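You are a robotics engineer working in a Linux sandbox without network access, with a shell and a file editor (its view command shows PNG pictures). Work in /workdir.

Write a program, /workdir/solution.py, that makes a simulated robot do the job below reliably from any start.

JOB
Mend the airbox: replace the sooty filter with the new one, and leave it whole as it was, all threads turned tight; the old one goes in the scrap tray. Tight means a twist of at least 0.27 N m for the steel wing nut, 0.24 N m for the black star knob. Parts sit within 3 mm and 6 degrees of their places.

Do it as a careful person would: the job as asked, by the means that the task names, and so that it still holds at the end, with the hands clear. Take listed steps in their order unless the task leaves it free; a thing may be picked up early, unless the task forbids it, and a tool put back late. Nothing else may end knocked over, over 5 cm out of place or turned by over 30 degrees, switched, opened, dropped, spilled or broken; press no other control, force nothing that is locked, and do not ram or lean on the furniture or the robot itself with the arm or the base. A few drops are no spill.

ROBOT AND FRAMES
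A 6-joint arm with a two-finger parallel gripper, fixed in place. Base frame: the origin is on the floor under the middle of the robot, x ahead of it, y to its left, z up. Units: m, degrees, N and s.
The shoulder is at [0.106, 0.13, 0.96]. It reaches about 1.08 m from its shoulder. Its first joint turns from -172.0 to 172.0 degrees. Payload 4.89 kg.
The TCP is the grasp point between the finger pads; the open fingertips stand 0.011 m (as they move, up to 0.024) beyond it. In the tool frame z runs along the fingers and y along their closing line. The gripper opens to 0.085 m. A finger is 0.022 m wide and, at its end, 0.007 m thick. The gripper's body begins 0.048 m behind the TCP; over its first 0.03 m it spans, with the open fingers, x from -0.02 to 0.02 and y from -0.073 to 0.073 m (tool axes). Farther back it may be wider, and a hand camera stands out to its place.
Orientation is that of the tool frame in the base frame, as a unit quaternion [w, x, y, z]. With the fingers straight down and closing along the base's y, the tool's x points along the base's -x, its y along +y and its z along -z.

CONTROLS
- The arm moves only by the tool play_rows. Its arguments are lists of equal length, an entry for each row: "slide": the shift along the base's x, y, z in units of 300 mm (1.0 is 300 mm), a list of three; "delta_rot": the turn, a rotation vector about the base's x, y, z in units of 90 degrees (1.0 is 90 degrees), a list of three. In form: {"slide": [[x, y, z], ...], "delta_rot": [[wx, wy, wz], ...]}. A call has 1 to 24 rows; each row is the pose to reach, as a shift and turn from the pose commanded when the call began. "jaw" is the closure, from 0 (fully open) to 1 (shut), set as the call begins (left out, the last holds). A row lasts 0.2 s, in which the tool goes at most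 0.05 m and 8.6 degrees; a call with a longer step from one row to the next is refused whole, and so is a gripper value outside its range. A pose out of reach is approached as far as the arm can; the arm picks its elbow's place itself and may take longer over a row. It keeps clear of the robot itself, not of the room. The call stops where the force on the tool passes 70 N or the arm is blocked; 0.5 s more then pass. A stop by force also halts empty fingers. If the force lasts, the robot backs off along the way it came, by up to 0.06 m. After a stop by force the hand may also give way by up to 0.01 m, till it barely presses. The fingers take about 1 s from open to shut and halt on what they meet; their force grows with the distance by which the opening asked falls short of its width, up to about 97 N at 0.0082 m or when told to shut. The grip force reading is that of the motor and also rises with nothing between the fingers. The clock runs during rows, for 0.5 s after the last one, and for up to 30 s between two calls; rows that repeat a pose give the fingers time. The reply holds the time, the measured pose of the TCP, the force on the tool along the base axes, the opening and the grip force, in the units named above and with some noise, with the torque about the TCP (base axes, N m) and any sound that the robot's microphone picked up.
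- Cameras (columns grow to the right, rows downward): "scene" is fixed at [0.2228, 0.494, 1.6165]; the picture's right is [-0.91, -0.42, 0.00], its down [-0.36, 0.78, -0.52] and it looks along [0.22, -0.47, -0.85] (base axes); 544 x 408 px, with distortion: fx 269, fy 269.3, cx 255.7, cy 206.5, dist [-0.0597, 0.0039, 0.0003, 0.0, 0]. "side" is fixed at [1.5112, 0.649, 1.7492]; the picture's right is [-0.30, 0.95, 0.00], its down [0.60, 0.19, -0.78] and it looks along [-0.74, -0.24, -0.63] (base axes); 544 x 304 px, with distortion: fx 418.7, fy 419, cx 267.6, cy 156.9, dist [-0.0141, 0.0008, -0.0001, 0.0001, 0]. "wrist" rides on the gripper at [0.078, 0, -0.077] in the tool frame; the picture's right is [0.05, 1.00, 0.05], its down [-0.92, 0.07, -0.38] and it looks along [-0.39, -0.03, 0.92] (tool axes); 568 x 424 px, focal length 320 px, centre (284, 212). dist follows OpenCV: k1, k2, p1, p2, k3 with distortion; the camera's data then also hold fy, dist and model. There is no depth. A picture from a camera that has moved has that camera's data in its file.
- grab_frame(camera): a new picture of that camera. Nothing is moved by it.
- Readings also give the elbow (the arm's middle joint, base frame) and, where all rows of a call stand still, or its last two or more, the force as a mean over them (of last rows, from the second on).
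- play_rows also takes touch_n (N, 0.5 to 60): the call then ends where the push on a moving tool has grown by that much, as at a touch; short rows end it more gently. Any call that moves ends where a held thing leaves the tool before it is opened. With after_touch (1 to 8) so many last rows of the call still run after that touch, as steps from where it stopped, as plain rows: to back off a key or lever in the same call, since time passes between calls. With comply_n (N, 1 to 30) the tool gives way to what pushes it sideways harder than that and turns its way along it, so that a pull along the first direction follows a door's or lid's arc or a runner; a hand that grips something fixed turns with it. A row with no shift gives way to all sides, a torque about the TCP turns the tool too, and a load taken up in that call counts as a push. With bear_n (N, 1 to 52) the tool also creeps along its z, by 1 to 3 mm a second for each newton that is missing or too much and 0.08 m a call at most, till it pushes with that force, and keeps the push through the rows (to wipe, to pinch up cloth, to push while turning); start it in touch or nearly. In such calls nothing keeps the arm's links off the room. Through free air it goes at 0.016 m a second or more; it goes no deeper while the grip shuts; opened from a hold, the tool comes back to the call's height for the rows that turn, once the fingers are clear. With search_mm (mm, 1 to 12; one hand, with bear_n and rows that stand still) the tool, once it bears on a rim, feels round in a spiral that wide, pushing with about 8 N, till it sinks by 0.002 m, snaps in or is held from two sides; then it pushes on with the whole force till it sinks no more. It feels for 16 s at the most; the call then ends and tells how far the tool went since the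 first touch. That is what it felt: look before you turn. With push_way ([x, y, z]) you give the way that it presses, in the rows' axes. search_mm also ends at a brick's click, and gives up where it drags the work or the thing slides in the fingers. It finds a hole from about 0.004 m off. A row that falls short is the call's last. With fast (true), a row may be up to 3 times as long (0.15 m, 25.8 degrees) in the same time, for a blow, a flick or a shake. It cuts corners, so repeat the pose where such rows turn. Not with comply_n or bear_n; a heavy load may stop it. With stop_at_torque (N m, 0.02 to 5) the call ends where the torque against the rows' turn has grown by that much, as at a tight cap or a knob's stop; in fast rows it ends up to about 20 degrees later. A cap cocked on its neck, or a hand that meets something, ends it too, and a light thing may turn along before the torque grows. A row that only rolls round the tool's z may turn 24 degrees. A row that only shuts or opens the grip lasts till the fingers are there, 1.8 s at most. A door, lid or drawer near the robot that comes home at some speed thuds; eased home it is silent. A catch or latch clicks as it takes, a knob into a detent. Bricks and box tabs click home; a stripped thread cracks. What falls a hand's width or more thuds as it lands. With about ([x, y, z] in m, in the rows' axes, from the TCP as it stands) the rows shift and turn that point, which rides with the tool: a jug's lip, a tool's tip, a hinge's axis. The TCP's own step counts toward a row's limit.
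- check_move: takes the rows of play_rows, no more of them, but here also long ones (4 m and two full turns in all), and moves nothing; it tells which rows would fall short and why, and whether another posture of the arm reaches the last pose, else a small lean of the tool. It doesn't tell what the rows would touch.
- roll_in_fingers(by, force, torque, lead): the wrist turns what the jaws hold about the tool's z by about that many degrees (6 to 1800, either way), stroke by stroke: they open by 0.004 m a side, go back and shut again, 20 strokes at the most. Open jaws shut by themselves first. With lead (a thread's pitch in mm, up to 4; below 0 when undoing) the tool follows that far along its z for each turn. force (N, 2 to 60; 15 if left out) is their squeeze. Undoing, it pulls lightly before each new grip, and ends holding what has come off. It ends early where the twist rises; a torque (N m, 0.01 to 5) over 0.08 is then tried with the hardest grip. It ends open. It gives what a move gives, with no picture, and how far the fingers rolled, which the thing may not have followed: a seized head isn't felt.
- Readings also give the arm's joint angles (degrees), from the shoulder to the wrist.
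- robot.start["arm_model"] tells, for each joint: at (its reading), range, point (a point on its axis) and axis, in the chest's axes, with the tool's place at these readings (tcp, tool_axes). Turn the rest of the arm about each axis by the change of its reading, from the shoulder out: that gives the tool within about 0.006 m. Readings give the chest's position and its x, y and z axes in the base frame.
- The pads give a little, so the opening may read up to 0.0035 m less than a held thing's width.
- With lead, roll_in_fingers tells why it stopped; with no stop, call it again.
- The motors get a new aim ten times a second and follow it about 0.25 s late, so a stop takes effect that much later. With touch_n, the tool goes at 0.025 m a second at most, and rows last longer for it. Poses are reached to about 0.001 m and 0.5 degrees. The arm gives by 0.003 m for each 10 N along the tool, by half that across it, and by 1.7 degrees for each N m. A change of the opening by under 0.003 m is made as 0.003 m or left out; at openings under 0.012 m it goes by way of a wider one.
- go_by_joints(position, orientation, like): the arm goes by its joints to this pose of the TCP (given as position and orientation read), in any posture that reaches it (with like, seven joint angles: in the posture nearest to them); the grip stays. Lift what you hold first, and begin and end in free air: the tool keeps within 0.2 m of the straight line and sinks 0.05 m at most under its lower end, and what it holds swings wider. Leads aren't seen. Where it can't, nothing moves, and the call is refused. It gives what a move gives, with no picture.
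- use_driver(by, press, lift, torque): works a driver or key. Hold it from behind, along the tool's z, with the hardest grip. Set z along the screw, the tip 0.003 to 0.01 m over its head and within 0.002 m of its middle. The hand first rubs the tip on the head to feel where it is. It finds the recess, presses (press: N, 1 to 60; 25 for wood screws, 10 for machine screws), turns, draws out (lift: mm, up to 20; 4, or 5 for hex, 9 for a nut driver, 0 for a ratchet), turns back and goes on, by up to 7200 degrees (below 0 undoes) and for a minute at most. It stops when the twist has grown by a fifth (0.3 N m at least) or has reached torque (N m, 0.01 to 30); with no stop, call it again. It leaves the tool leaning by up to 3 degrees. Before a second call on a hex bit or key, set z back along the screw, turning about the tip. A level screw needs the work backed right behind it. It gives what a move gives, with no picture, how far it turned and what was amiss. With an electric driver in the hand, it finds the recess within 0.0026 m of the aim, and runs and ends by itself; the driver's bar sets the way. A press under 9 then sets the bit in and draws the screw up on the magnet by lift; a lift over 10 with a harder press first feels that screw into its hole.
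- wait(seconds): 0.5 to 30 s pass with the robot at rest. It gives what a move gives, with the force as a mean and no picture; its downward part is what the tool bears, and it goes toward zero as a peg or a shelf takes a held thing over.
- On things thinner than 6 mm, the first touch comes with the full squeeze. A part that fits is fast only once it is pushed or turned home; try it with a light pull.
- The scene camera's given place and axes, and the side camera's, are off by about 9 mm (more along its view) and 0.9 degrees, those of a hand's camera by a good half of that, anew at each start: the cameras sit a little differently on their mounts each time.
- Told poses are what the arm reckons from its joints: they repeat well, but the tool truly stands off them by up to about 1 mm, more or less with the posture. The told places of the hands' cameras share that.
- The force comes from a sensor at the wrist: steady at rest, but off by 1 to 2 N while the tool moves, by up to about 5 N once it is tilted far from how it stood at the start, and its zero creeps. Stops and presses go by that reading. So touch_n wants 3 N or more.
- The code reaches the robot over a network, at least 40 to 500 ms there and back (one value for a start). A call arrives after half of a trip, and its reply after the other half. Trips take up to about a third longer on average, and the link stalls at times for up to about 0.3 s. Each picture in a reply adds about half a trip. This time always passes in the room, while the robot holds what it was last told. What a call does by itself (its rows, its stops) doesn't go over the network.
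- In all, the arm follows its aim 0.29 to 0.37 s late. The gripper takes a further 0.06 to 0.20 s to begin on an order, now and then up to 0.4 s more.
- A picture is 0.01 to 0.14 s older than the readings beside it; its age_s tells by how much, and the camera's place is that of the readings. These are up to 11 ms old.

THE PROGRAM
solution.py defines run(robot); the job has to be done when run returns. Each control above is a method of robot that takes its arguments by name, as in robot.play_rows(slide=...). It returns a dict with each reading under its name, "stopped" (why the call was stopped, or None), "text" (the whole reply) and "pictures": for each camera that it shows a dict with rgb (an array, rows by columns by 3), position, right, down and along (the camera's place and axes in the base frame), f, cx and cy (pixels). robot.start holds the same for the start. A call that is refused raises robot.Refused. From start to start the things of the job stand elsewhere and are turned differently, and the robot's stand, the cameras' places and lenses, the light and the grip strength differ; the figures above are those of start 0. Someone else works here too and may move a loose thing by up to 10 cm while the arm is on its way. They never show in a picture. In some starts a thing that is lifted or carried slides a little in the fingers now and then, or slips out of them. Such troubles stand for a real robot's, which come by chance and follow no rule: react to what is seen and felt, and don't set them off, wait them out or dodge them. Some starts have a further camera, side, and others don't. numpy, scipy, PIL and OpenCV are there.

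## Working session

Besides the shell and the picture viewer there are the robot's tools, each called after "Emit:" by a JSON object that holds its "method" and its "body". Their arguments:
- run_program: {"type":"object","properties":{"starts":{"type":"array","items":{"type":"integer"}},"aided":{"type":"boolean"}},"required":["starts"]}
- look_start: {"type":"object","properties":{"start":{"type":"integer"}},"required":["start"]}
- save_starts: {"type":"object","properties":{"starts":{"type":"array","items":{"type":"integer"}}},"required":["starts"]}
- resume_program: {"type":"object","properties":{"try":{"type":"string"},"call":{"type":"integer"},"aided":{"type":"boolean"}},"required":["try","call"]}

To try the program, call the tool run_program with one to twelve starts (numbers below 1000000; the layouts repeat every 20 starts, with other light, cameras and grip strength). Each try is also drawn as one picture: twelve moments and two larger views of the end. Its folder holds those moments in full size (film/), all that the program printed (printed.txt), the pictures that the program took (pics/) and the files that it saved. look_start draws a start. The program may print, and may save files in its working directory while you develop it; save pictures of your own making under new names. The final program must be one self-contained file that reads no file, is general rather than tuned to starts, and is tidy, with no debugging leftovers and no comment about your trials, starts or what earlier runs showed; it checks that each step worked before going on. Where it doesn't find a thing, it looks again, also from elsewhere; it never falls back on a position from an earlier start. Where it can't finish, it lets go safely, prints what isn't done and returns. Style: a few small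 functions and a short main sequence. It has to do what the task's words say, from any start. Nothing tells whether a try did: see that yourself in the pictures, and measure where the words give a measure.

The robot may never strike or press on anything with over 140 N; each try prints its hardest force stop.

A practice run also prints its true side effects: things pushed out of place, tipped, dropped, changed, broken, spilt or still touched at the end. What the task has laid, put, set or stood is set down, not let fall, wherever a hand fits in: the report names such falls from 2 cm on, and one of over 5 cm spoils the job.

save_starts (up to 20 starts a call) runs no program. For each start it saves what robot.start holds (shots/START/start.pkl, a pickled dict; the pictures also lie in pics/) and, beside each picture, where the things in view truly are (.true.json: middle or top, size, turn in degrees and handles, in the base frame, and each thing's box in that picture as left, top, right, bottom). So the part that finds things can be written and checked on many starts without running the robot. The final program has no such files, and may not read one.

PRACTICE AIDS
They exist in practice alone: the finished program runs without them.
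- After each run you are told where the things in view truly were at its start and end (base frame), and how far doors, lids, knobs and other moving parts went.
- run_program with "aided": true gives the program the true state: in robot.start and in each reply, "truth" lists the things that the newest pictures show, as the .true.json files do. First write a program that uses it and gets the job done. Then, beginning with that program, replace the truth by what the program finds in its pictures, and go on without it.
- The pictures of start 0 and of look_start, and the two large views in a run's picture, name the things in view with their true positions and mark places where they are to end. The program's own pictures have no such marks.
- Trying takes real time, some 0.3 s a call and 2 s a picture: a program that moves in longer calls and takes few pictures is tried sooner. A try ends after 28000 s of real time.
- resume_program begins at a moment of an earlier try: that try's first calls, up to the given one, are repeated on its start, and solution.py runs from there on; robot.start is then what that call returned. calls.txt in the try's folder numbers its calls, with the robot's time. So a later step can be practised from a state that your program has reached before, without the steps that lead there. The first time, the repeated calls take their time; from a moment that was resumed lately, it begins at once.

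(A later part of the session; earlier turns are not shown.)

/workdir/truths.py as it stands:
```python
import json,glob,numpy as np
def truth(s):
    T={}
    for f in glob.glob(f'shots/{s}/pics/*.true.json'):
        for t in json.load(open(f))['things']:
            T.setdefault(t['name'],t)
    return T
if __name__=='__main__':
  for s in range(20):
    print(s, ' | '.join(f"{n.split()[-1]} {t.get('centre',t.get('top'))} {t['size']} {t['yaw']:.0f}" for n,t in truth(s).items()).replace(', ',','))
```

```bash
cd /workdir; sed -i "s/{t\['size'\]} {t\['yaw'\]:.0f}/{t.get('size',t)} {t.get('yaw')}/" truths.py; python3 truths.py; python3 -c "
import pickle
for s in range(20):
    d=pickle.load(open(f'shots/{s}/start.pkl','rb'))
    w=d['pictures']['wrist']
    print(s,d['position'],d['orientation'],d['joint angles'],d['chest position'],w['f'],w['rgb'].shape,(w['position']-d['position']).round(3),w['along'])
"
```

```text
0 filter [0.642,0.434,0.806] [0.059,0.059,0.05] -89.0 | hood [0.478,0.456,0.884] [0.082,0.082,0.082] 47.0 | knob [0.478,0.456,0.934] [0.032,0.031,0.017] 96.0 | scrap [0.693,0.608,0.786] [0.108,0.138] -112.0
1 filter [0.711,0.496,0.749] [0.054,0.054,0.049] -71.0 | hood [0.555,0.468,0.825] [0.076,0.076,0.081] 43.0 | knob [0.555,0.468,0.876] [0.03,0.029,0.017] 40.0 | scrap [0.672,0.67,0.729] [0.092,0.113] 37.0
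2 filter [0.508,0.409,0.638] [0.055,0.055,0.043] -139.0 | hood [0.398,0.473,0.707] [0.077,0.077,0.072] 39.0 | knob [0.398,0.473,0.752] [0.031,0.029,0.015] -93.0 | scrap [0.527,0.619,0.62] [0.096,0.112] 34.0
3 filter [0.669,0.396,0.705] [0.057,0.057,0.05] -86.0 | hood [0.426,0.424,0.782] [0.079,0.079,0.082] 45.0 | knob [0.426,0.424,0.832] [0.031,0.03,0.017] -9.0 | scrap [0.592,0.58,0.684] [0.096,0.115] 57.0
4 filter [0.705,0.436,0.882] [0.062,0.062,0.054] -62.0 | hood [0.493,0.44,0.968] [0.086,0.086,0.089] 38.0 | knob [0.493,0.44,1.023] [0.034,0.032,0.019] 63.0 | scrap [0.597,0.588,0.86] [0.102,0.137] 33.0 | lever [-0.245,0.439,1.146] {'name': 'door lever','centre': [-0.245,0.439,1.146],'handles': [[-0.22,0.355,1.147]],'moves': 'turns','axis': [0.62,-0.78,0.0],'pivot': [-0.2,0.448,1.145],'now': -0.0,'shut_open': [0.0,40.0]} None
5 filter [0.505,0.447,0.742] [0.06,0.06,0.057] 157.0 | hood [0.314,0.486,0.825] [0.083,0.083,0.094] 49.0 | knob [0.314,0.486,0.883] [0.033,0.031,0.02] 43.0 | scrap [0.417,0.631,0.718] [0.109,0.144] -138.0 | tray [0.417,0.631,0.729] [0.116,0.15,0.03] -138.0
6 filter [0.625,0.75,0.628] [0.059,0.059,0.046] -50.0 | hood [0.405,0.653,0.698] [0.082,0.082,0.077] 51.0 | knob [0.405,0.653,0.745] [0.032,0.031,0.016] 51.0 | scrap [0.468,0.826,0.608] [0.099,0.113] 53.0 | leaflet [0.237,0.834,0.723] [0.413,0.186,0.236] 50.0
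7 filter [0.591,0.204,0.716] [0.056,0.056,0.051] 15.0 | hood [0.478,0.318,0.794] [0.077,0.077,0.084] 38.0 | knob [0.478,0.318,0.846] [0.031,0.029,0.018] -19.0 | scrap [0.639,0.452,0.694] [0.096,0.112] 26.0 | leaflet [0.371,0.523,0.817] [0.396,0.189,0.253] 43.0 | tray [0.639,0.452,0.705] [0.101,0.117,0.029] 26.0
8 filter [0.659,0.494,0.712] [0.051,0.051,0.044] -11.0 | hood [0.517,0.5,0.781] [0.071,0.071,0.073] 46.0 | knob [0.517,0.5,0.827] [0.028,0.027,0.015] 103.0 | scrap [0.621,0.626,0.694] [0.089,0.108] 46.0
9 filter [0.662,0.469,0.774] [0.057,0.057,0.057] -1.0 | hood [0.438,0.469,0.857] [0.08,0.08,0.095] 50.0 | knob [0.438,0.469,0.916] [0.032,0.03,0.02] -116.0 | scrap [0.591,0.605,0.75] [0.113,0.133] 72.0
10 filter [0.493,0.565,0.659] [0.057,0.057,0.048] -74.0 | hood [0.317,0.561,0.729] [0.079,0.079,0.079] 51.0 | knob [0.317,0.561,0.777] [0.031,0.03,0.016] 51.0 | scrap [0.386,0.468,0.639] [0.091,0.111] -35.0 | tray [0.386,0.468,0.648] [0.096,0.116,0.026] -35.0
11 filter [0.531,0.619,0.806] [0.057,0.057,0.056] 31.0 | hood [0.352,0.618,0.889] [0.079,0.079,0.092] 51.0 | knob [0.352,0.618,0.944] [0.031,0.03,0.019] 51.0 | scrap [0.46,0.826,0.783] [0.112,0.131] 35.0 | lever [-0.389,0.482,1.049] {'name': 'door lever','centre': [-0.389,0.482,1.049],'handles': [[-0.345,0.406,1.051]],'moves': 'turns','axis': [0.78,-0.63,0.0],'pivot': [-0.346,0.501,1.049],'now': -0.0,'shut_open': [0.0,40.0]} None
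12 filter [0.771,0.579,0.721] [0.06,0.06,0.049] 13.0 | hood [0.488,0.529,0.797] [0.083,0.083,0.082] 45.0 | knob [0.488,0.529,0.847] [0.033,0.031,0.017] 45.0 | scrap [0.656,0.698,0.7] [0.102,0.135] 71.0
13 filter [0.691,0.521,0.742] [0.052,0.052,0.045] -148.0 | hood [0.506,0.441,0.811] [0.072,0.072,0.074] 40.0 | knob [0.506,0.441,0.857] [0.029,0.027,0.015] -126.0 | scrap [0.624,0.625,0.723] [0.099,0.112] 71.0
14 filter [0.591,0.421,0.787] [0.051,0.051,0.051] 110.0 | hood [0.465,0.465,0.866] [0.071,0.071,0.084] 48.0 | knob [0.465,0.465,0.917] [0.028,0.027,0.018] 48.0 | scrap [0.563,0.588,0.766] [0.097,0.124] 34.0
15 filter [0.551,0.651,0.863] [0.058,0.058,0.06] -58.0 | hood [0.322,0.572,0.951] [0.081,0.081,0.099] 51.0 | knob [0.322,0.572,1.011] [0.032,0.031,0.021] 51.0 | scrap [0.427,0.704,0.837] [0.105,0.131] 61.0
16 filter [0.565,0.428,0.744] [0.064,0.064,0.048] -104.0 | hood [0.44,0.493,0.82] [0.09,0.09,0.08] 46.0 | knob [0.44,0.493,0.869] [0.035,0.034,0.017] -41.0 | scrap [0.573,0.698,0.723] [0.108,0.131] 50.0
17 filter [0.557,0.405,0.674] [0.06,0.06,0.051] 142.0 | hood [0.379,0.454,0.748] [0.083,0.083,0.084] 52.0 | knob [0.379,0.454,0.798] [0.033,0.031,0.018] 52.0 | scrap [0.503,0.576,0.652] [0.099,0.119] 22.0
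18 filter [0.577,0.451,0.756] [0.065,0.065,0.056] -22.0 | hood [0.434,0.416,0.839] [0.09,0.09,0.093] 39.0 | knob [0.434,0.416,0.896] [0.036,0.034,0.02] 115.0 | scrap [0.581,0.621,0.732] [0.11,0.132] 28.0
19 filter [0.607,0.504,0.86] [0.059,0.059,0.061] -174.0 | hood [0.412,0.446,0.952] [0.083,0.083,0.1] 40.0 | knob [0.412,0.446,1.013] [0.033,0.031,0.021] 142.0 | scrap [0.54,0.398,0.834] [0.106,0.128] 147.0
0 [0.507, -0.0143, 1.202] [0.0, 0.0, 1.0, 0.0] [-19.3, -8.1, 0.0, 88.8, 80.6, 90.0, -19.3] [-0.0, -0.0, 0.9599] 319.7 (424, 568, 3) [-0.078 -0.001  0.075] [ 0.3867 -0.0298 -0.9217]
1 [0.5826, 0.2739, 1.1119] [0.0, 0.0, 1.0, 0.0] [14.6, 11.3, 0.0, 82.0, 93.4, 90.0, 14.5] [0.0002, 0.0, 0.96] 334.0 (424, 568, 3) [-0.077 -0.004  0.077] [ 0.3566 -0.0306 -0.9338]
2 [0.5239, 0.2882, 1.0322] [-0.001, 0.002, 1.0, 0.003] [17.5, 7.0, 0.0, 99.0, 106.0, 89.6, 17.7] [-0.0, 0.0002, 0.9598] 337.3 (424, 568, 3) [-0.082  0.002  0.073] [ 0.4704 -0.0081 -0.8824]
3 [0.5195, 0.2103, 1.021] [-0.001, 0.0, 1.0, 0.0] [9.2, 2.0, 0.0, 106.0, 108.0, 90.0, 9.2] [-0.0001, -0.0001, 0.9601] 329.0 (424, 568, 3) [-0.081  0.003  0.076] [ 0.4867 -0.0339 -0.8729]
4 [0.034, 0.4731, 1.2393] [0.0, 0.0, 1.0, 0.0] [76.7, -3.4, 0.0, 79.1, 75.6, 90.0, 76.7] [-0.0, -0.0003, 0.96] 343.9 (424, 568, 3) [-0.08  -0.005  0.072] [ 0.4681 -0.0212 -0.8833]
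5 [0.4205, 0.4482, 1.0967] [0.001, 0.0, 1.0, 0.0] [37.7, 9.4, 0.0, 86.6, 96.0, 90.0, 37.7] [-0.0001, -0.0001, 0.96] 368.2 (424, 568, 3) [-0.08  -0.006  0.077] [ 0.4678  0.052  -0.8823]
6 [0.2752, 0.4918, 0.9657] [0.0, 0.0, 1.0, 0.0] [51.9, 9.1, 0.0, 106.9, 116.0, 90.0, 51.9] [0.0001, 0.0, 0.9599] 363.7 (424, 568, 3) [-0.075 -0.004  0.073] [ 0.3808 -0.0268 -0.9243]
7 [0.4799, 0.4238, 1.1064] [0.0, 0.0, 1.0, 0.0] [32.3, 12.3, 0.0, 81.6, 93.9, 90.0, 32.3] [-0.0, -0.0001, 0.9599] 334.2 (424, 568, 3) [-0.084 -0.005  0.074] [ 0.4507  0.0294 -0.8922]
8 [0.5551, 0.2214, 1.0717] [0.0, 0.0, 1.0, 0.0] [9.8, 5.4, 0.0, 94.8, 100.2, 90.0, 9.8] [-0.0001, 0.0, 0.9598] 311.8 (424, 568, 3) [-0.083 -0.005  0.077] [ 0.4701 -0.0344 -0.8819]
9 [0.5149, 0.2298, 1.1039] [0.0, 0.0, 1.0, 0.0] [11.5, 0.2, 0.0, 95.5, 95.8, 90.0, 11.5] [0.0001, 0.0, 0.9599] 343.1 (424, 568, 3) [-0.079 -0.     0.076] [ 0.4482 -0.0289 -0.8935]
10 [0.5169, 0.2169, 0.9722] [0.001, -0.001, 1.0, -0.001] [10.1, 4.6, 0.0, 111.0, 115.7, 90.1, 10.0] [0.0001, 0.0, 0.9601] 372.8 (424, 568, 3) [-0.075  0.004  0.074] [ 0.4135  0.0664 -0.9081]
11 [-0.0988, 0.426, 1.2138] [0.0, -0.001, 1.0, 0.001] [93.3, -6.9, 0.0, 86.1, 79.3, 90.0, 93.2] [-0.0, 0.0001, 0.9601] 319.6 (424, 568, 3) [-0.084  0.002  0.077] [ 0.4008  0.0657 -0.9138]
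12 [0.5601, 0.0174, 1.0597] [0.0, 0.0, 1.0, 0.0] [-13.6, -0.1, 0.0, 102.3, 102.2, 90.0, -13.5] [0.0001, 0.0001, 0.96] 325.8 (424, 568, 3) [-0.078 -0.004  0.073] [ 0.3733 -0.0385 -0.9269]
13 [0.3746, 0.2155, 1.0918] [0.001, 0.0, 1.0, 0.0] [13.8, -18.5, 0.0, 112.8, 94.4, 90.0, 13.8] [-0.0, 0.0001, 0.96] 369.6 (424, 568, 3) [-0.082  0.002  0.075] [ 0.433  -0.0487 -0.9001]
14 [0.6103, 0.1249, 1.1015] [0.001, 0.0, 1.0, 0.0] [-1.0, 7.8, 0.0, 87.7, 95.6, 90.0, -0.9] [0.0002, -0.0001, 0.9601] 302.6 (424, 568, 3) [-0.082 -0.003  0.076] [ 0.3949 -0.035  -0.918 ]
15 [0.3049, 0.2407, 1.2801] [0.0, -0.002, 1.0, 0.0] [21.6, -19.3, 0.0, 85.1, 65.7, 90.0, 21.4] [-0.0, 0.0001, 0.9599] 300.5 (424, 568, 3) [-0.086  0.004  0.078] [ 0.3613 -0.0528 -0.9309]
16 [0.3905, 0.2945, 1.1573] [0.0, 0.0, 1.0, 0.0] [24.1, -9.4, 0.0, 96.5, 87.0, 90.0, 24.1] [-0.0001, -0.0, 0.9601] 349.7 (424, 568, 3) [-0.081 -0.005  0.075] [ 0.4403 -0.0386 -0.897 ]
17 [0.5182, 0.3597, 1.0679] [-0.001, 0.0, 1.0, 0.0] [24.8, 11.0, 0.0, 88.9, 99.8, 90.0, 24.8] [-0.0001, 0.0, 0.96] 361.5 (424, 568, 3) [-0.081 -0.001  0.074] [ 0.3904  0.0463 -0.9195]
18 [0.4995, 0.1408, 1.156] [0.0, 0.0, 1.0, 0.0] [0.9, -6.8, 0.0, 94.4, 87.7, 90.0, 0.9] [0.0001, 0.0, 0.96] 350.6 (424, 568, 3) [-0.078 -0.003  0.075] [ 0.3748 -0.0361 -0.9264]
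19 [0.4681, 0.0762, 1.2651] [0.002, 0.0, 1.0, -0.001] [-8.3, -10.6, 0.0, 81.4, 71.0, 90.0, -8.3] [0.0, 0.0002, 0.9599] 299.0 (424, 568, 3) [-0.085 -0.005  0.076] [ 0.3946 -0.0664 -0.9165]
```

Emit:
{"method": "look_start", "body": {"start": 19}}

```text
time_s: 0.0
position: [0.4681, 0.0762, 1.2651]
orientation: [0.002, 0.0, 1.0, -0.001]
force: [0.0, 0.0, -0.1]
moment: [0.0, -0.01, 0.0]
opening: 0.0851
finger_force: 0.1
joint angles: [-8.3, -10.6, 0.0, 81.4, 71.0, 90.0, -8.3]
elbow: [-0.0159, 0.0179, 1.378]
chest position: [0.0, 0.0002, 0.9599]
chest axes: [[1.0, 0.0003, 0.0], [-0.0003, 1.0, 0.0], [0.0, 0.0, 1.0]]
pictures: runs/002_start19/pics/000_scene.png, runs/002_start19/pics/000_wrist.png, runs/002_start19/pics/000_side.png
```

```bash
cd /workdir; cat > lib.py <<'E'
import math, pickle
import numpy as np
import cv2
from scipy.spatial.transform import Rotation as Rot

DOWN = Rot.from_quat([0, 1, 0, 0])

def pose(yaw, pitch=0):
    return Rot.from_euler('z', yaw, degrees=True) * Rot.from_euler('y', pitch, degrees=True) * DOWN

class Arm:
    def __init__(s, robot):
        s.r = robot; s.last = robot.start; s.n = 0
        s.sync()
    def sync(s):
        s.p = s.pos; s.R = s.rot
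    @property
    def pos(s): return np.array(s.last['position'])
    @property
    def rot(s):
        w, x, y, z = s.last['orientation']; return Rot.from_quat([x, y, z, w])
    def call(s, name, show=False, **k):
        s.last = getattr(s.r, name)(**k)
        L = s.last
        if show: print('>>', name, {a: b for a, b in k.items() if a not in ('slide', 'delta_rot')}, '\n' + '\n'.join(l for l in L['text'].split('\n') if not l.startswith(('chest', 'elbow'))), list(L.get('pictures', {})))
        return L
    def move(s, p=None, R=None, step=0.045, hold=0, show=False, **k):
        p = s.p if p is None else np.array(p, float); R = s.R if R is None else R
        while True:
            d = p - s.p; w = (R * s.R.inv()).as_rotvec(degrees=True)
            n = max(1, math.ceil(np.linalg.norm(d) / step), math.ceil(np.linalg.norm(w) / 8))
            m = min(n, 24 - hold)
            f = [(i + 1) / n for i in range(m)]; f += [f[-1]] * hold
            L = s.call('play_rows', show=show, slide=[(d * t / .3).tolist() for t in f], delta_rot=[(w * t / 90).tolist() for t in f], **k)
            if L['stopped']:
                print('stopped:', L['stopped']); s.sync(); return L
            s.p = s.p + d * f[-1]; s.R = Rot.from_rotvec(w * f[-1], degrees=True) * s.R
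            if m == n: return L
    def snap(s, tag, cam='wrist'):
        L = s.r.grab_frame(camera=cam)
        s.n += 1
        pickle.dump(L, open(f'snap_{s.n:02d}_{tag}.pkl', 'wb'))
        return L
def things(L): return {t['name']: t for t in (L['truth']['things'] if isinstance(L['truth'], dict) else L['truth'])}
E
cat > e1.py <<'E'
def run(robot):
    a = Arm(robot)
    print(robot.start['truth'])
    T = things(robot.start)
    k = np.array(T['black star knob']['centre']); yaw = T['yellow airbox hood']['yaw']
    f = np.array(T['new filter']['centre'])
    a.move([*a.p[:2], k[2] + .3], show=True)
    a.move(k + [0, 0, .3], pose(yaw + 90), show=True); print(a.p)
    L = a.snap('high'); print(L['text'], L.keys())
    a.move(k + [0, 0, .15], pose(yaw + 90, -25), show=True); print(a.p)
    a.snap('leaf')
    a.move(k + [0, 0, .1], pose(yaw + 90), show=True); print(a.p)
    a.snap('mid')
    a.move(k + [0, 0, .035], pose(yaw + 90), show=True); print(a.p)
    L=a.snap('low'); print(L['truth'])
    a.move(k + [0, 0, .035], pose(yaw), show=True); print(a.p)
    a.snap('low')
    u = np.array([math.cos(math.radians(yaw + 90)), math.sin(math.radians(yaw + 90)), 0])
    a.move(k + [0, 0, .035] - .1 * u, pose(yaw + 90), show=True); print(a.p)
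    a.move(k + [0, 0, -.06] - .1 * u, pose(yaw + 90, -25), show=True); print(a.p)
    L=a.snap('side'); print(L['truth'])
    a.move(k + [0, 0, .05] - .1 * u, pose(yaw + 90), show=True); print(a.p)
    a.move([*f[:2], k[2] + .05], pose(yaw))
    a.move(f + [0, 0, .06]); a.snap('filter')
E
cat lib.py e1.py > solution.py
```

```text
(no output)
```

Emit:
{"method": "run_program", "body": {"starts": [0], "aided": true}}

```text
start 0: the program ran to its end; ended at 24 s after 18 calls; force stops 0; side effects: none; picture: runs/003_start0/film.png
truly, at the start (base frame, m): new filter middle [0.642, 0.434, 0.806], turned -89.0 degrees; yellow airbox hood middle [0.478, 0.456, 0.884], turned 47.0 degrees; black star knob middle [0.478, 0.456, 0.934], turned 96.0 degrees; scrap top [0.693, 0.608, 0.786], turned -112.0 degrees
truly, at the end (base frame, m): new filter middle [0.642, 0.434, 0.806], turned -89.0 degrees; yellow airbox hood middle [0.478, 0.456, 0.884], turned 47.0 degrees; black star knob middle [0.478, 0.456, 0.934], turned 96.0 degrees; scrap top [0.693, 0.608, 0.786], turned -112.0 degrees; scrap tray middle [0.693, 0.608, 0.797], turned -112.0 degrees; gold friction plate middle [0.83, 0.657, 0.786], turned 15.0 degrees; white rope pulley middle [0.748, 0.782, 0.795], turned 51.0 degrees; airbox leaflet middle [0.267, 0.589, 0.919], turned 46.0 degrees; spring cassette middle [0.883, 0.742, 0.787], turned 87.0 degrees
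]}]
>> play_rows {} 
time_s: 13.1
position: [0.478, 0.4553, 0.9692]
orientation: [0.001, -0.399, 0.917, -0.002]
force: [0.5, -0.4, 0.9]
moment: [0.04, 0.07, 0.01]
opening: 0.0852
finger_force: 0.1
joint angles: [35.0, 19.4, 0.0, 93.1, 112.5, 90.2, -12.0]
joints allow a turn about the tool's z of: [180.0, -160.0] []
[0.478 0.456 0.969]
>> play_rows {} 
time_s: 16.2
position: [0.5513, 0.3872, 0.9693]
orientation: [0.0, 0.93, -0.367, -0.001]
force: [-0.5, -1.2, 0.0]
moment: [0.14, -0.07, 0.01]
opening: 0.0852
finger_force: 0.0
joint angles: [25.8, 20.4, 0.0, 91.5, 111.8, 89.9, -111.1]
joints allow a turn about the tool's z of: [280.0, -60.0] []
[0.55113537 0.38780016 0.969     ]
>> play_rows {} 
time_s: 17.8
position: [0.5518, 0.3872, 0.8743]
orientation: [-0.082, 0.908, -0.358, -0.2]
force: [-1.2, -0.4, 1.6]
moment: [-0.05, -0.24, -0.07]
opening: 0.0852
finger_force: 0.0
joint angles: [17.3, 29.4, 0.0, 93.8, 110.4, 68.3, -122.2]
joints allow a turn about the tool's z of: [290.0, -50.0] []
[0.55113537 0.38780016 0.874     ]
[{'name': 'new filter', 'centre': [0.642, 0.434, 0.806], 'size': [0.059, 0.059, 0.05], 'yaw': -89.0, 'tilt': 0, 'foot_top_z': [0.782, 0.831]}, {'name': 'yellow airbox hood', 'centre': [0.478, 0.456, 0.884], 'size': [0.082, 0.082, 0.082], 'yaw': 47.0, 'tilt': 0, 'foot_top_z': [0.843, 0.925]}, {'name': 'black star knob', 'centre': [0.478, 0.456, 0.934], 'size': [0.032, 0.031, 0.017], 'yaw': 96.0, 'tilt': 0, 'foot_top_z': [0.926, 0.943]}, {'name': 'scrap', 'top': [0.693, 0.608, 0.786], 'size': [0.108, 0.138], 'yaw': -112.0}, {'name': 'scrap tray', 'centre': [0.693, 0.608, 0.797], 'size': [0.114, 0.145, 0.031], 'yaw': -112.0, 'tilt': 0, 'foot_top_z': [0.782, 0.812]}, {'name': 'airbox leaflet', 'centre': [0.267, 0.589, 0.919], 'size': [0.436, 0.199, 0.275], 'yaw':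 46.0, 'tilt': 0, 'foot_top_z': [0.782, 1.057]}, {'name': 'gold friction plate', 'centre': [0.83, 0.657, 0.786], 'size': [0.055, 0.055, 0.009], 'yaw': 15.0, 'tilt': 0, 'foot_top_z': [0.782, 0.791]}, {'name': 'white rope pulley', 'centre': [0.748, 0.782, 0.795], 'size': [0.098, 0.098, 0.027], 'yaw': 51.0, 'tilt': 0, 'foot_top_z': [0.782, 0.808]}]
>> play_rows {} 
time_s: 19.4
position: [0.551, 0.3869, 0.9846]
orientation: [-0.003, 0.93, -0.366, 0.0]
force: [0.0, -0.8, 0.2]
moment: [0.11, -0.03, 0.03]
opening: 0.0852
finger_force: 0.1
joint angles: [25.8, 19.4, 0.0, 90.6, 110.3, 89.8, -111.2]
joints allow a turn about the tool's z of: [280.0, -60.0] []
[0.55113537 0.38780016 0.984     ]
```

```bash
cd /workdir; ls -R runs/003_start0; cat runs/003_start0/calls.txt | cut -c1-200; head -c 3000 runs/003_start0/printed.txt
cat > mont.py <<'E'
import sys,pickle,glob,cv2,numpy as np
def mont(ims,out,cols=3):
    h=max(i.shape[0] for i in ims); w=max(i.shape[1] for i in ims)
    ims=[cv2.copyMakeBorder(i,0,h-i.shape[0],0,w-i.shape[1],cv2.BORDER_CONSTANT) for i in ims]
    while len(ims)%cols: ims.append(ims[0]*0)
    cv2.imwrite(out,np.vstack([np.hstack(ims[i:i+cols]) for i in range(0,len(ims),cols)]))
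if __name__=='__main__':
    ims=[]
    for f in sys.argv[1:]:
        L=pickle.load(open(f,'rb'))
        for p in L['pictures'].values():
            im=p['rgb'][:,:,::-1].copy(); cv2.putText(im,f.split('/')[-1][5:-4],(5,20),0,.6,(0,255,255),1); ims.append(im)
    mont(ims,'v/m.png',3 if len(ims)>4 else 2)
E
python3 mont.py runs/003_start0/snap*.pkl
```

```text
runs/003_start0:
calls.txt
film
film.png
pics
printed.txt
snap_01_high.pkl
snap_02_leaf.pkl
snap_03_mid.pkl
snap_04_low.pkl
snap_05_low.pkl
snap_06_side.pkl
snap_07_filter.pkl
solution.py

runs/003_start0/film:
00_0s.png
01_0s.png
02_6s.png
03_6s.png
04_6s.png
05_13s.png
06_13s.png
07_19s.png
08_19s.png
09_19s.png
10_24s.png
11_24s.png

runs/003_start0/pics:
000_scene.json
000_scene.png
000_side.json
000_side.png
000_wrist.json
000_wrist.png
004_wrist.json
004_wrist.png
006_wrist.json
006_wrist.png
008_wrist.json
008_wrist.png
010_wrist.json
010_wrist.png
013_wrist.json
013_wrist.png
016_wrist.json
016_wrist.png
021_wrist.json
021_wrist.png
1 1.4 s play_rows
2 5.7 s play_rows
3 5.7 s grab_frame
4 7.2 s play_rows
5 7.3 s grab_frame
6 8.8 s play_rows
7 8.8 s grab_frame
8 9.9 s play_rows
9 10.0 s grab_frame
10 13.1 s play_rows
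11 13.1 s grab_frame
12 16.2 s play_rows
13 17.8 s play_rows
14 17.9 s grab_frame
15 19.4 s play_rows
16 22.4 s play_rows
17 23.7 s play_rows
18 23.8 s grab_frame
[{'name': 'new filter', 'centre': [0.642, 0.434, 0.806], 'size': [0.059, 0.059, 0.05], 'yaw': -89.0, 'tilt': 0, 'foot_top_z': [0.782, 0.831]}, {'name': 'yellow airbox hood', 'centre': [0.478, 0.456, 0.884], 'size': [0.082, 0.082, 0.082], 'yaw': 47.0, 'tilt': 0, 'foot_top_z': [0.843, 0.925]}, {'name': 'black star knob', 'centre': [0.478, 0.456, 0.934], 'size': [0.032, 0.031, 0.017], 'yaw': 96.0, 'tilt': 0, 'foot_top_z': [0.926, 0.943]}, {'name': 'scrap', 'top': [0.693, 0.608, 0.786], 'size': [0.108, 0.138], 'yaw': -112.0}]
>> play_rows {} 
time_s: 1.4
position: [0.5071, -0.0145, 1.2339]
orientation: [0.0, 0.0, 1.0, 0.0]
force: [-0.3, -0.3, 0.0]
moment: [0.04, -0.05, 0.01]
opening: 0.0852
finger_force: 0.0
joint angles: [-19.3, -7.2, 0.0, 83.3, 76.0, 90.0, -19.3]
joints allow a turn about the tool's z of: [190.0, -150.0] []
>> play_rows {} 
time_s: 5.7
position: [0.4779, 0.4558, 1.2338]
orientation: [0.001, 0.93, -0.367, 0.0]
force: [0.1, -0.2, 0.0]
moment: [0.03, -0.01, 0.01]
opening: 0.0852
finger_force: 0.0
joint angles: [35.0, 17.5, 0.0, 56.0, 73.4, 90.1, -101.9]
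joints allow a turn about the tool's z of: [270.0, -70.0] []
[0.478 0.456 1.234]
taken dict_keys(['stopped', 'text', 'taken', 'truth', 'pictures'])
>> play_rows {} 
time_s: 7.2
position: [0.4783, 0.4556, 1.0847]
orientation: [-0.08, 0.909, -0.358, -0.199]
force: [-1.3, 0.0, 1.9]
moment: [-0.11, -0.24, -0.04]
opening: 0.0852
finger_force: 0.0
joint angles: [25.7, 16.9, 0.0, 79.9, 87.3, 66.9, -113.2]
joints allow a turn about the tool's z of: [280.0, -60.0] []
[0.478 0.456 1.084]
>> play_rows {} 
time_s: 8.8
position: [0.4782, 0.4556, 1.0346]
orientation: [0.0, 0.931, -0.366, 0.0]
force: [-0.7, -0.6, 0.1]
moment: [0.1, -0.11, 0.03]
opening: 0.0852
finger_force: 0.0
joint angles: [34.9, 16.7, 0.0, 86.6, 103.4, 90.0, -102.1]
joints allow a turn about the tool's z of: [270.0, -70.0] []
[0.478 0.456 1.034]
>> play_rows {} 
time_s: 9.9
position: [0.478, 0.4555, 0.9689]
orientation: [0.0, 0.931, -0.366, 0.0]
force: [-0.1, -1.2, 1.2]
moment: [0.16, -0.02, 0.03]
opening: 0.0852
finger_force: 0.1
joint angles: [34.9, 19.4, 0.0, 93.0, 112.5, 90.0, -102.1]
joints allow a turn about the tool's z of: [270.0, -70.0] []
[0.478 0.456 0.969]
[{'name': 'new filter', 'centre': [0.642, 0.434, 0.806], 'size': [0.059, 0.059, 0.05], 'yaw': -89.0, 'tilt': 0, 'foot_top_z': [0.782, 0.831]}, {'name': 'yellow airbox hood', 'centre': [0.478, 0.456, 0.884], 'size': [0.082, 0.082, 0.082], 'yaw': 47.0, 'tilt': 0, 'foot_top_z': [0.843, 0.925]}, {'name': 'black star knob', 'centre': [0.478, 0.456, 0.934], 'size': [0.032, 0.031, 0.017], 'yaw': 96.0, 'tilt': 0, 'foot_top_z': [0.926, 0.943]}, {'name': 'scrap', 'top': [0.693, 0.608, 0.786], 'size': [0.108, 0.138], 'yaw': -112.0}, {'name': 'airbox leaflet', 'centre': [0.267, 0.589, 0.919], 'size': [0.436, 0.199, 0.275], 'yaw': 46.0, 'tilt': 0, 'foot_top_z': [0.782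, 1.057]}, {'name': 'scrap tray', 'centre': [0.693, 0.608, 0.797], 'size': [0.114, 0.145, 0.031], 'yaw': -112.0, '
```

View /workdir/v/m.png

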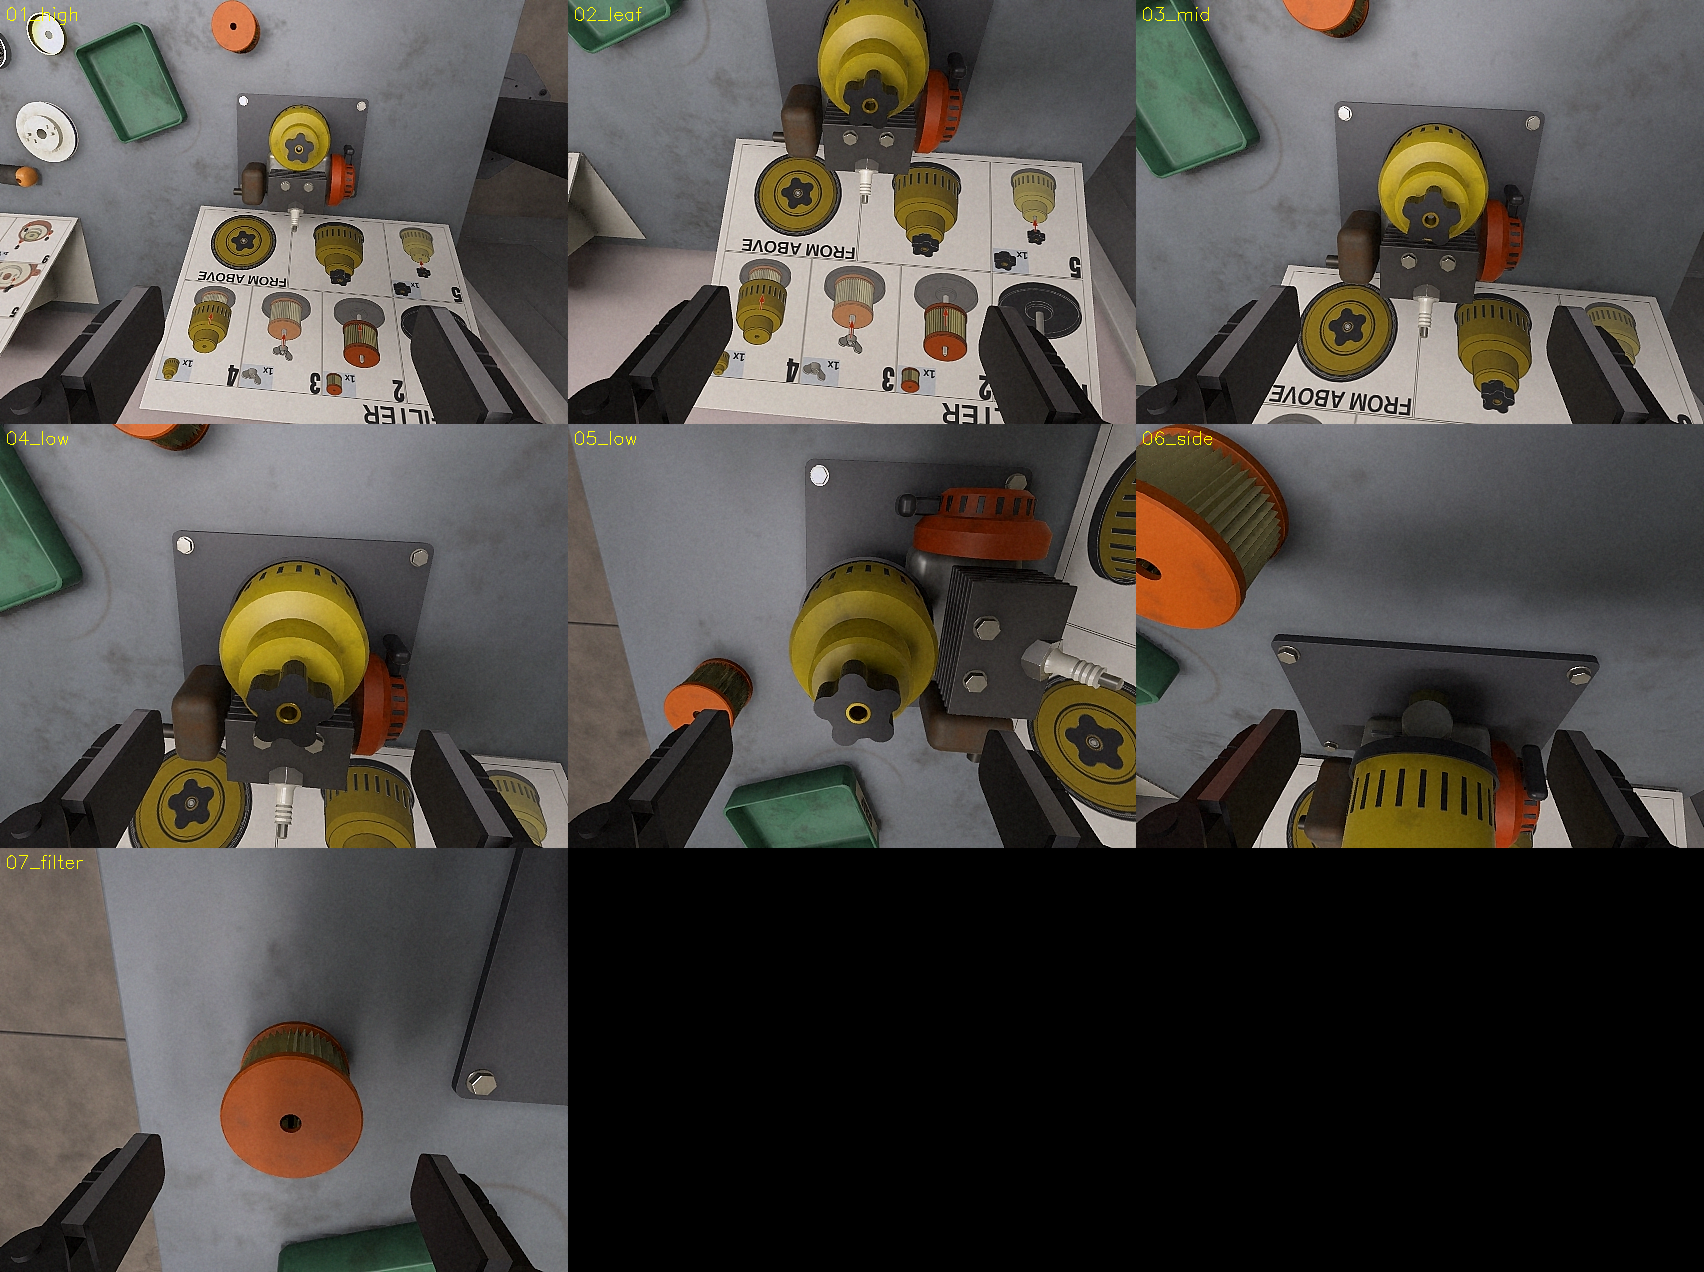

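```bash
cd /workdir; python3 - <<'E'
s=open('lib.py').read()
s=s.replace("""'\\n' + '\\n'.join(l for l in L['text'].split('\\n') if not l.startswith(('chest', 'elbow'))), list(L.get('pictures', {})))""","""' | '.join(l for l in L['text'].split('\\n') if not l.startswith(('chest', 'elbow','joint'))))""")
s+='''
def tr(L, *names):
    for n, t in things(L).items():
        if any(x in n for x in names): print('   T', n, t.get('centre'), t.get('size'), t.get('yaw'), t.get('tilt'), t.get('foot_top_z'), {a:b for a,b in t.items() if a not in ('name','centre','size','yaw','tilt','foot_top_z','box')})
def jaw(w): return float(np.clip(1 - w / .085, 0, 1))
'''
open('lib.py','w').write(s)
E
cat > e2.py <<'E'
def run(robot):
    a = Arm(robot)
    T = things(robot.start)
    K = T['black star knob']
    k = np.array(K['centre']); yaw = T['yellow airbox hood']['yaw']; top = K['foot_top_z'][1]
    a.move([*a.p[:2], k[2] + .25])
    a.move(k + [0, 0, .15], pose(yaw + 49), jaw=jaw(.05), show=True)
    a.move(k + [0, 0, .035], show=True)
    a.snap('low')
    a.move([*k[:2], top + .008], show=True)
    a.snap('at')
    a.move(jaw=jaw(.026), hold=3, show=True)
    tr(a.snap('grip'), 'knob', 'hood')
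    for i in range(4):
        L = a.call('roll_in_fingers', by=-720, force=30, lead=-1.0, show=True)
        tr(a.snap('rolled'), 'knob', 'hood')
        if L['finger_force'] > 5: break
    print(L.keys())
    a.sync()
    a.move(a.p + [0, 0, .04], show=True, step=.005)
    tr(a.snap('up'), 'knob', 'hood')
E
cat lib.py e2.py > solution.py
```

```text
(no output)
```

Emit:
{"method": "run_program", "body": {"starts": [0], "aided": true}}

```text
start 0: the program ran to its end; ended at 195 s after 16 calls; force stops 0; side effects: af knob is still touched; picture: runs/004_start0/film.png
truly, at the start (base frame, m): new filter middle [0.642, 0.434, 0.806], turned -89.0 degrees; yellow airbox hood middle [0.478, 0.456, 0.884], turned 47.0 degrees; black star knob middle [0.478, 0.456, 0.934], turned 96.0 degrees; scrap top [0.693, 0.608, 0.786], turned -112.0 degrees
truly, at the end (base frame, m): new filter middle [0.642, 0.434, 0.806], turned -89.0 degrees; yellow airbox hood middle [0.478, 0.456, 0.884], turned 47.0 degrees; black star knob middle [0.477, 0.456, 0.985], turned 5.0 degrees; scrap top [0.693, 0.608, 0.786], turned -112.0 degrees; airbox leaflet middle [0.267, 0.589, 0.919], turned 46.0 degrees; scrap tray middle [0.693, 0.608, 0.797], turned -112.0 degrees
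orientation: [-0.001, 0.743, -0.67, -0.002] | force: [-0.4, -0.5, 0.8] | mean force: [-0.27, -0.39, 0.98] | moment: [0.07, -0.1, 0.03] | opening: 0.0309 | finger_force: 35.7
   T yellow airbox hood [0.478, 0.456, 0.884] [0.082, 0.082, 0.082] 47.0 0 [0.843, 0.925] {}
   T black star knob [0.478, 0.456, 0.934] [0.032, 0.031, 0.017] 96.0 0 [0.926, 0.943] {}
>> roll_in_fingers {'by': -720, 'force': 30, 'lead': -1.0} time_s: 75.3 | position: [0.4779, 0.4559, 0.9524] | orientation: [-0.002, 0.741, -0.671, -0.002] | force: [-0.3, -0.6, 0.5] | mean force: [-0.25, -0.68, 0.38] | moment: [0.06, -0.06, 0.02] | opening: 0.0453 | finger_force: 0.6 | fingers rolled: -720.0 | strokes: 6
   T yellow airbox hood [0.478, 0.456, 0.884] [0.082, 0.082, 0.082] 47.0 0 [0.843, 0.925] {}
   T black star knob [0.478, 0.456, 0.936] [0.032, 0.031, 0.017] 96.0 0 [0.928, 0.945] {}
>> roll_in_fingers {'by': -720, 'force': 30, 'lead': -1.0} time_s: 141.9 | position: [0.478, 0.4561, 0.9538] | orientation: [0.002, 0.74, -0.673, -0.001] | force: [-0.3, -0.8, 0.7] | mean force: [-0.01, -0.61, 0.59] | moment: [0.1, -0.06, 0.02] | opening: 0.0453 | finger_force: 0.2 | fingers rolled: -720.0 | strokes: 6
   T yellow airbox hood [0.478, 0.456, 0.884] [0.082, 0.082, 0.082] 47.0 0 [0.843, 0.925] {}
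   T black star knob [0.478, 0.456, 0.938] [0.032, 0.031, 0.017] 95.0 0 [0.93, 0.947] {}
>> roll_in_fingers {'by': -720, 'force': 30, 'lead': -1.0} time_s: 192.5 | position: [0.4779, 0.4559, 0.9626] | orientation: [0.001, 0.999, 0.045, 0.004] | force: [-0.1, -0.4, -0.2] | moment: [0.04, 0.0, 0.02] | opening: 0.0309 | finger_force: 79.8 | fingers rolled: -630.0 | strokes: 5 | stopped: it has come off its thread and is still held
   T yellow airbox hood [0.478, 0.456, 0.884] [0.082, 0.082, 0.082] 47.0 0 [0.843, 0.925] {}
   T black star knob [0.478, 0.456, 0.945] [0.032, 0.031, 0.017] 5.0 0 [0.937, 0.954] {}
dict_keys(['stopped', 'text', 'time_s', 'position', 'orientation', 'force', 'moment', 'opening', 'finger_force', 'joint angles', 'elbow', 'chest position', 'chest axes', 'fingers rolled', 'strokes', 'truth', 'pictures'])
>> play_rows {} time_s: 194.8 | position: [0.4778, 0.4558, 1.002] | orientation: [0.001, 0.999, 0.045, 0.004] | force: [-0.5, -0.3, 0.0] | moment: [0.02, -0.06, 0.0] | opening: 0.0309 | finger_force: 96.7
   T yellow airbox hood [0.478, 0.456, 0.884] [0.082, 0.082, 0.082] 47.0 0 [0.843, 0.925] {}
   T black star knob [0.477, 0.456, 0.985] [0.032, 0.031, 0.017] 5.0 0 [0.976, 0.994] {}
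```

```bash
cd /workdir; python3 mont.py runs/004_start0/snap*{low,at,grip,up}.pkl; cat runs/004_start0/calls.txt
cat > e3.py <<'E'
def run(robot):
    a = Arm(robot)
    k = np.array([.478, .456, .934]); yaw = 47; table = .782
    u = np.array([math.cos(math.radians(yaw)), math.sin(math.radians(yaw)), 0]); v = np.array([-u[1], u[0], 0])
    spot = k - .12 * v - .06 * u
    a.move(k + [0, 0, .07], pose(yaw + 90), jaw=jaw(.027))
    a.move(k + [0, 0, .07] + .04 * v); a.snap('stud')
    a.move([*spot[:2], k[2] + .07], pose(yaw + 90))
    a.move([*spot[:2], table + .04])
    a.move([*spot[:2], table + .01], touch_n=4, step=.002, show=True)
    tr(a.snap('down'), 'knob')
    a.move(jaw=jaw(.045), show=True)
    a.move(a.p + [0, 0, .03]); tr(a.snap('laid'), 'knob')
    a.move([*spot[:2], k[2] + .07], jaw=0)
    a.move(k + [0, 0, .03]); a.snap('hood')
    a.move([*k[:2], .925 - .005]); a.snap('hood_at')
    a.move(jaw=jaw(.03), show=True); tr(a.snap('hood_grip'), 'hood')
    a.move(a.p + [0, 0, .1], step=.005, show=True); tr(a.snap('hood_up'), 'hood', 'nut', 'sooty', 'base', 'engine')
    spot = k - .12 * v - .16 * u
    a.move([*spot[:2], a.p[2]])
    a.move([*spot[:2], table + .09])
    a.move([*spot[:2], table + .06], touch_n=4, step=.002, show=True)
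    a.move(jaw=0, show=True)
    a.move([*spot[:2], k[2] + .07]);  tr(a.snap('hood_laid'), 'hood')
    a.move(k + [0, 0, .07])
    a.move(k + [0, 0, .02]); tr(a.snap('nut'), '')
    a.move(R=pose(yaw)); a.snap('nut')
    a.move(k + [0, 0, -.01] - .03 * v, pose(yaw + 90, -35)); a.snap('nutside')
    a.move(k + [0, 0, .02], pose(yaw + 90))
E
cat lib.py e3.py > solution.py
```

```text
1 1.4 s play_rows
2 4.6 s play_rows
3 5.9 s play_rows
4 5.9 s grab_frame
5 6.8 s play_rows
6 6.9 s grab_frame
7 9.0 s play_rows
8 9.1 s grab_frame
9 75.3 s roll_in_fingers
10 75.4 s grab_frame
11 141.9 s roll_in_fingers
12 142.0 s grab_frame
13 192.5 s roll_in_fingers
14 192.6 s grab_frame
15 194.8 s play_rows
16 194.9 s grab_frame
```

View /workdir/v/m.png

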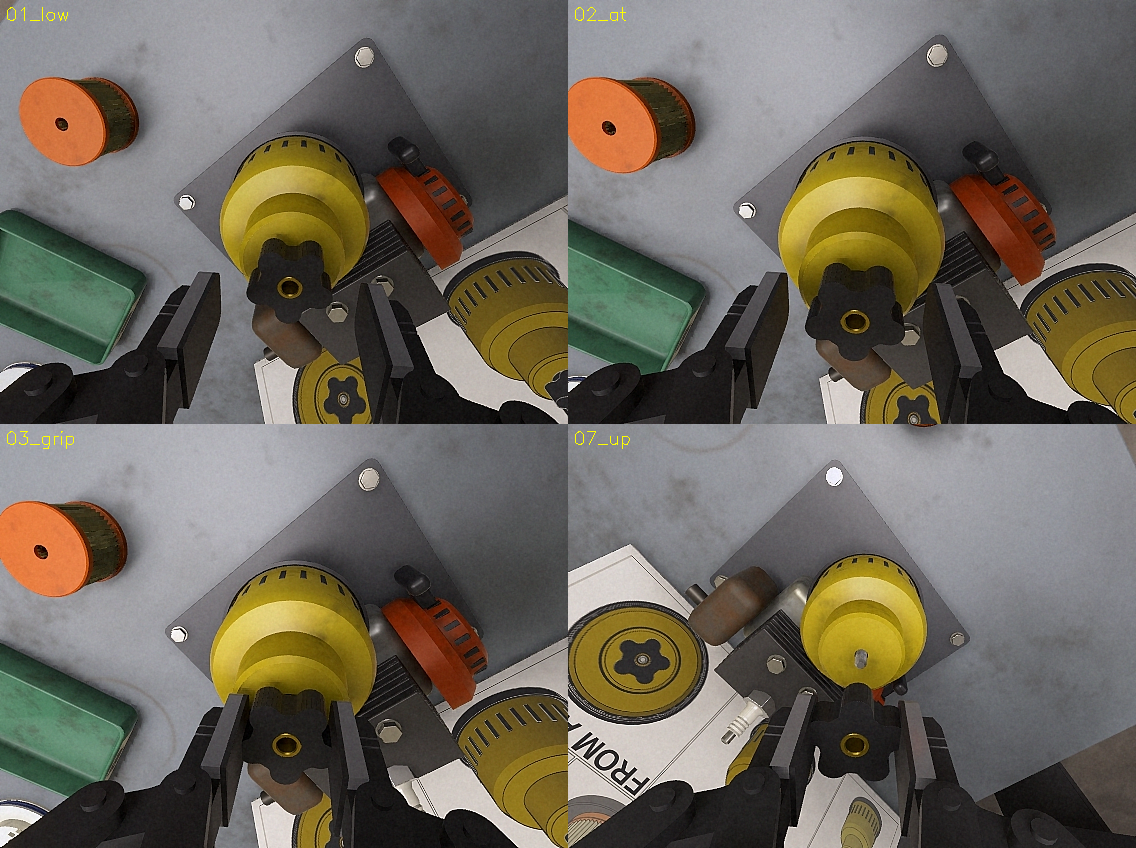

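Emit:
{"method": "resume_program", "body": {"try": "004_start0", "call": 15, "aided": true}}

```text
start 0: the program ran to its end; ended at 236 s after 33 calls; force stops 0; side effects: none; picture: runs/005_start0/film.png
truly, at the start (base frame, m): new filter middle [0.642, 0.434, 0.806], turned -89.0 degrees; yellow airbox hood middle [0.478, 0.456, 0.884], turned 47.0 degrees; black star knob middle [0.478, 0.456, 0.934], turned 96.0 degrees; scrap top [0.693, 0.608, 0.786], turned -112.0 degrees
truly, at the end (base frame, m): new filter middle [0.642, 0.434, 0.806], turned -89.0 degrees; yellow airbox hood middle [0.457, 0.258, 0.822], turned 47.0 degrees; steel wing nut middle [0.478, 0.456, 0.9], turned 47.0 degrees; black star knob middle [0.525, 0.331, 0.79], turned -43.0 degrees; sooty filter middle [0.478, 0.456, 0.868], turned 47.0 degrees; scrap top [0.693, 0.608, 0.786], turned -112.0 degrees; airbox leaflet middle [0.267, 0.589, 0.919], turned 46.0 degrees; scrap tray middle [0.693, 0.608, 0.797], turned -112.0 degrees; gold friction plate middle [0.83, 0.657, 0.786], turned 15.0 degrees
447 | finger_force: 0.1
   T black star knob [0.525, 0.331, 0.79] [0.032, 0.031, 0.017] -43.0 0 [0.782, 0.799] {}
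>> play_rows {'jaw': 0.6470588235294118} time_s: 212.1 | position: [0.4783, 0.4558, 0.9226] | orientation: [0.0, 0.931, -0.365, 0.0] | force: [-0.6, -0.7, 6.1] | mean force: [-0.18, -0.5, 4.61] | moment: [0.07, -0.01, 0.03] | opening: 0.0483 | finger_force: 96.7
   T yellow airbox hood [0.478, 0.456, 0.884] [0.082, 0.082, 0.082] 47.0 0 [0.843, 0.925] {}
>> play_rows {} time_s: 216.8 | position: [0.4782, 0.4555, 1.0201] | orientation: [0.0, 0.931, -0.365, 0.0] | force: [0.5, -0.9, 0.1] | moment: [0.11, 0.07, 0.01] | opening: 0.0483 | finger_force: 96.8
   T yellow airbox hood [0.478, 0.456, 0.981] [0.082, 0.082, 0.082] 47.0 0 [0.94, 1.022] {}
   T sooty filter [0.478, 0.456, 0.868] [0.059, 0.059, 0.05] 47.0 0 [0.843, 0.892] {}
>> play_rows {'touch_n': 4} time_s: 222.2 | position: [0.4571, 0.2573, 0.8614] | orientation: [0.0, 0.931, -0.365, 0.0] | force: [-0.4, -0.1, 1.5] | moment: [-0.03, -0.02, 0.02] | opening: 0.0483 | finger_force: 96.6 | stopped in row 8: the force on the tool changed by as much as was asked; the commanded pose now lies on the row's line, as far along as the tool got
stopped: stopped in row 8: the force on the tool changed by as much as was asked; the commanded pose now lies on the row's line, as far along as the tool got
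>> play_rows {'jaw': 0} time_s: 223.6 | position: [0.4571, 0.2573, 0.8614] | orientation: [0.0, 0.931, -0.365, 0.0] | force: [-0.1, -0.2, 1.2] | mean force: [-0.14, 0.1, 1.16] | moment: [0.01, 0.0, 0.02] | opening: 0.0852 | finger_force: 0.0
   T yellow airbox hood [0.457, 0.258, 0.822] [0.082, 0.082, 0.082] 47.0 0 [0.782, 0.863] {}
   T new filter [0.642, 0.434, 0.806] [0.059, 0.059, 0.05] -89.0 0 [0.782, 0.831] {}
   T yellow airbox hood [0.457, 0.258, 0.822] [0.082, 0.082, 0.082] 47.0 0 [0.782, 0.863] {}
   T steel wing nut [0.478, 0.456, 0.9] [0.036, 0.016, 0.016] 47.0 0 [0.892, 0.909] {}
   T black star knob [0.525, 0.331, 0.79] [0.032, 0.031, 0.017] -43.0 0 [0.782, 0.799] {}
   T sooty filter [0.478, 0.456, 0.868] [0.059, 0.059, 0.05] 47.0 0 [0.843, 0.892] {}
   T scrap None [0.108, 0.138] -112.0 None None {'top': [0.693, 0.608, 0.786]}
   T airbox leaflet [0.267, 0.589, 0.919] [0.436, 0.199, 0.275] 46.0 0 [0.782, 1.057] {}
   T scrap tray [0.693, 0.608, 0.797] [0.114, 0.145, 0.031] -112.0 0 [0.782, 0.812] {}
   T gold friction plate [0.83, 0.657, 0.786] [0.055, 0.055, 0.009] 15.0 0 [0.782, 0.791] {}
```

```bash
cd /workdir; python3 mont.py runs/005_start0/snap*{stud,laid,hood_grip,hood_up,nut,nutside}.pkl; cat runs/005_start0/calls.txt | tail -3; head -5 runs/005_start0/printed.txt
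```

```text
46 234.3 s play_rows
47 234.4 s grab_frame
48 236.1 s play_rows
>> play_rows {'touch_n': 4} time_s: 203.9 | position: [0.5249, 0.3303, 0.8073] | orientation: [0.0, 0.931, -0.365, 0.0] | force: [-0.6, -0.9, 0.5] | moment: [0.1, -0.08, 0.02] | opening: 0.0309 | finger_force: 33.5 | stopped in row 11: the force on the tool changed by as much as was asked; the commanded pose now lies on the row's line, as far along as the tool got
stopped: stopped in row 11: the force on the tool changed by as much as was asked; the commanded pose now lies on the row's line, as far along as the tool got
   T black star knob [0.525, 0.331, 0.79] [0.032, 0.031, 0.017] -43.0 1 [0.781, 0.799] {}
>> play_rows {'jaw': 0.47058823529411775} time_s: 205.2 | position: [0.525, 0.3303, 0.8073] | orientation: [0.0, 0.931, -0.365, 0.0] | force: [-0.5, -0.9, 0.5] | mean force: [-0.74, -0.99, 0.24] | moment: [0.11, -0.09, 0.03] | opening: 0.0447 | finger_force: 0.1
   T black star knob [0.525, 0.331, 0.79] [0.032, 0.031, 0.017] -43.0 0 [0.782, 0.799] {}
```

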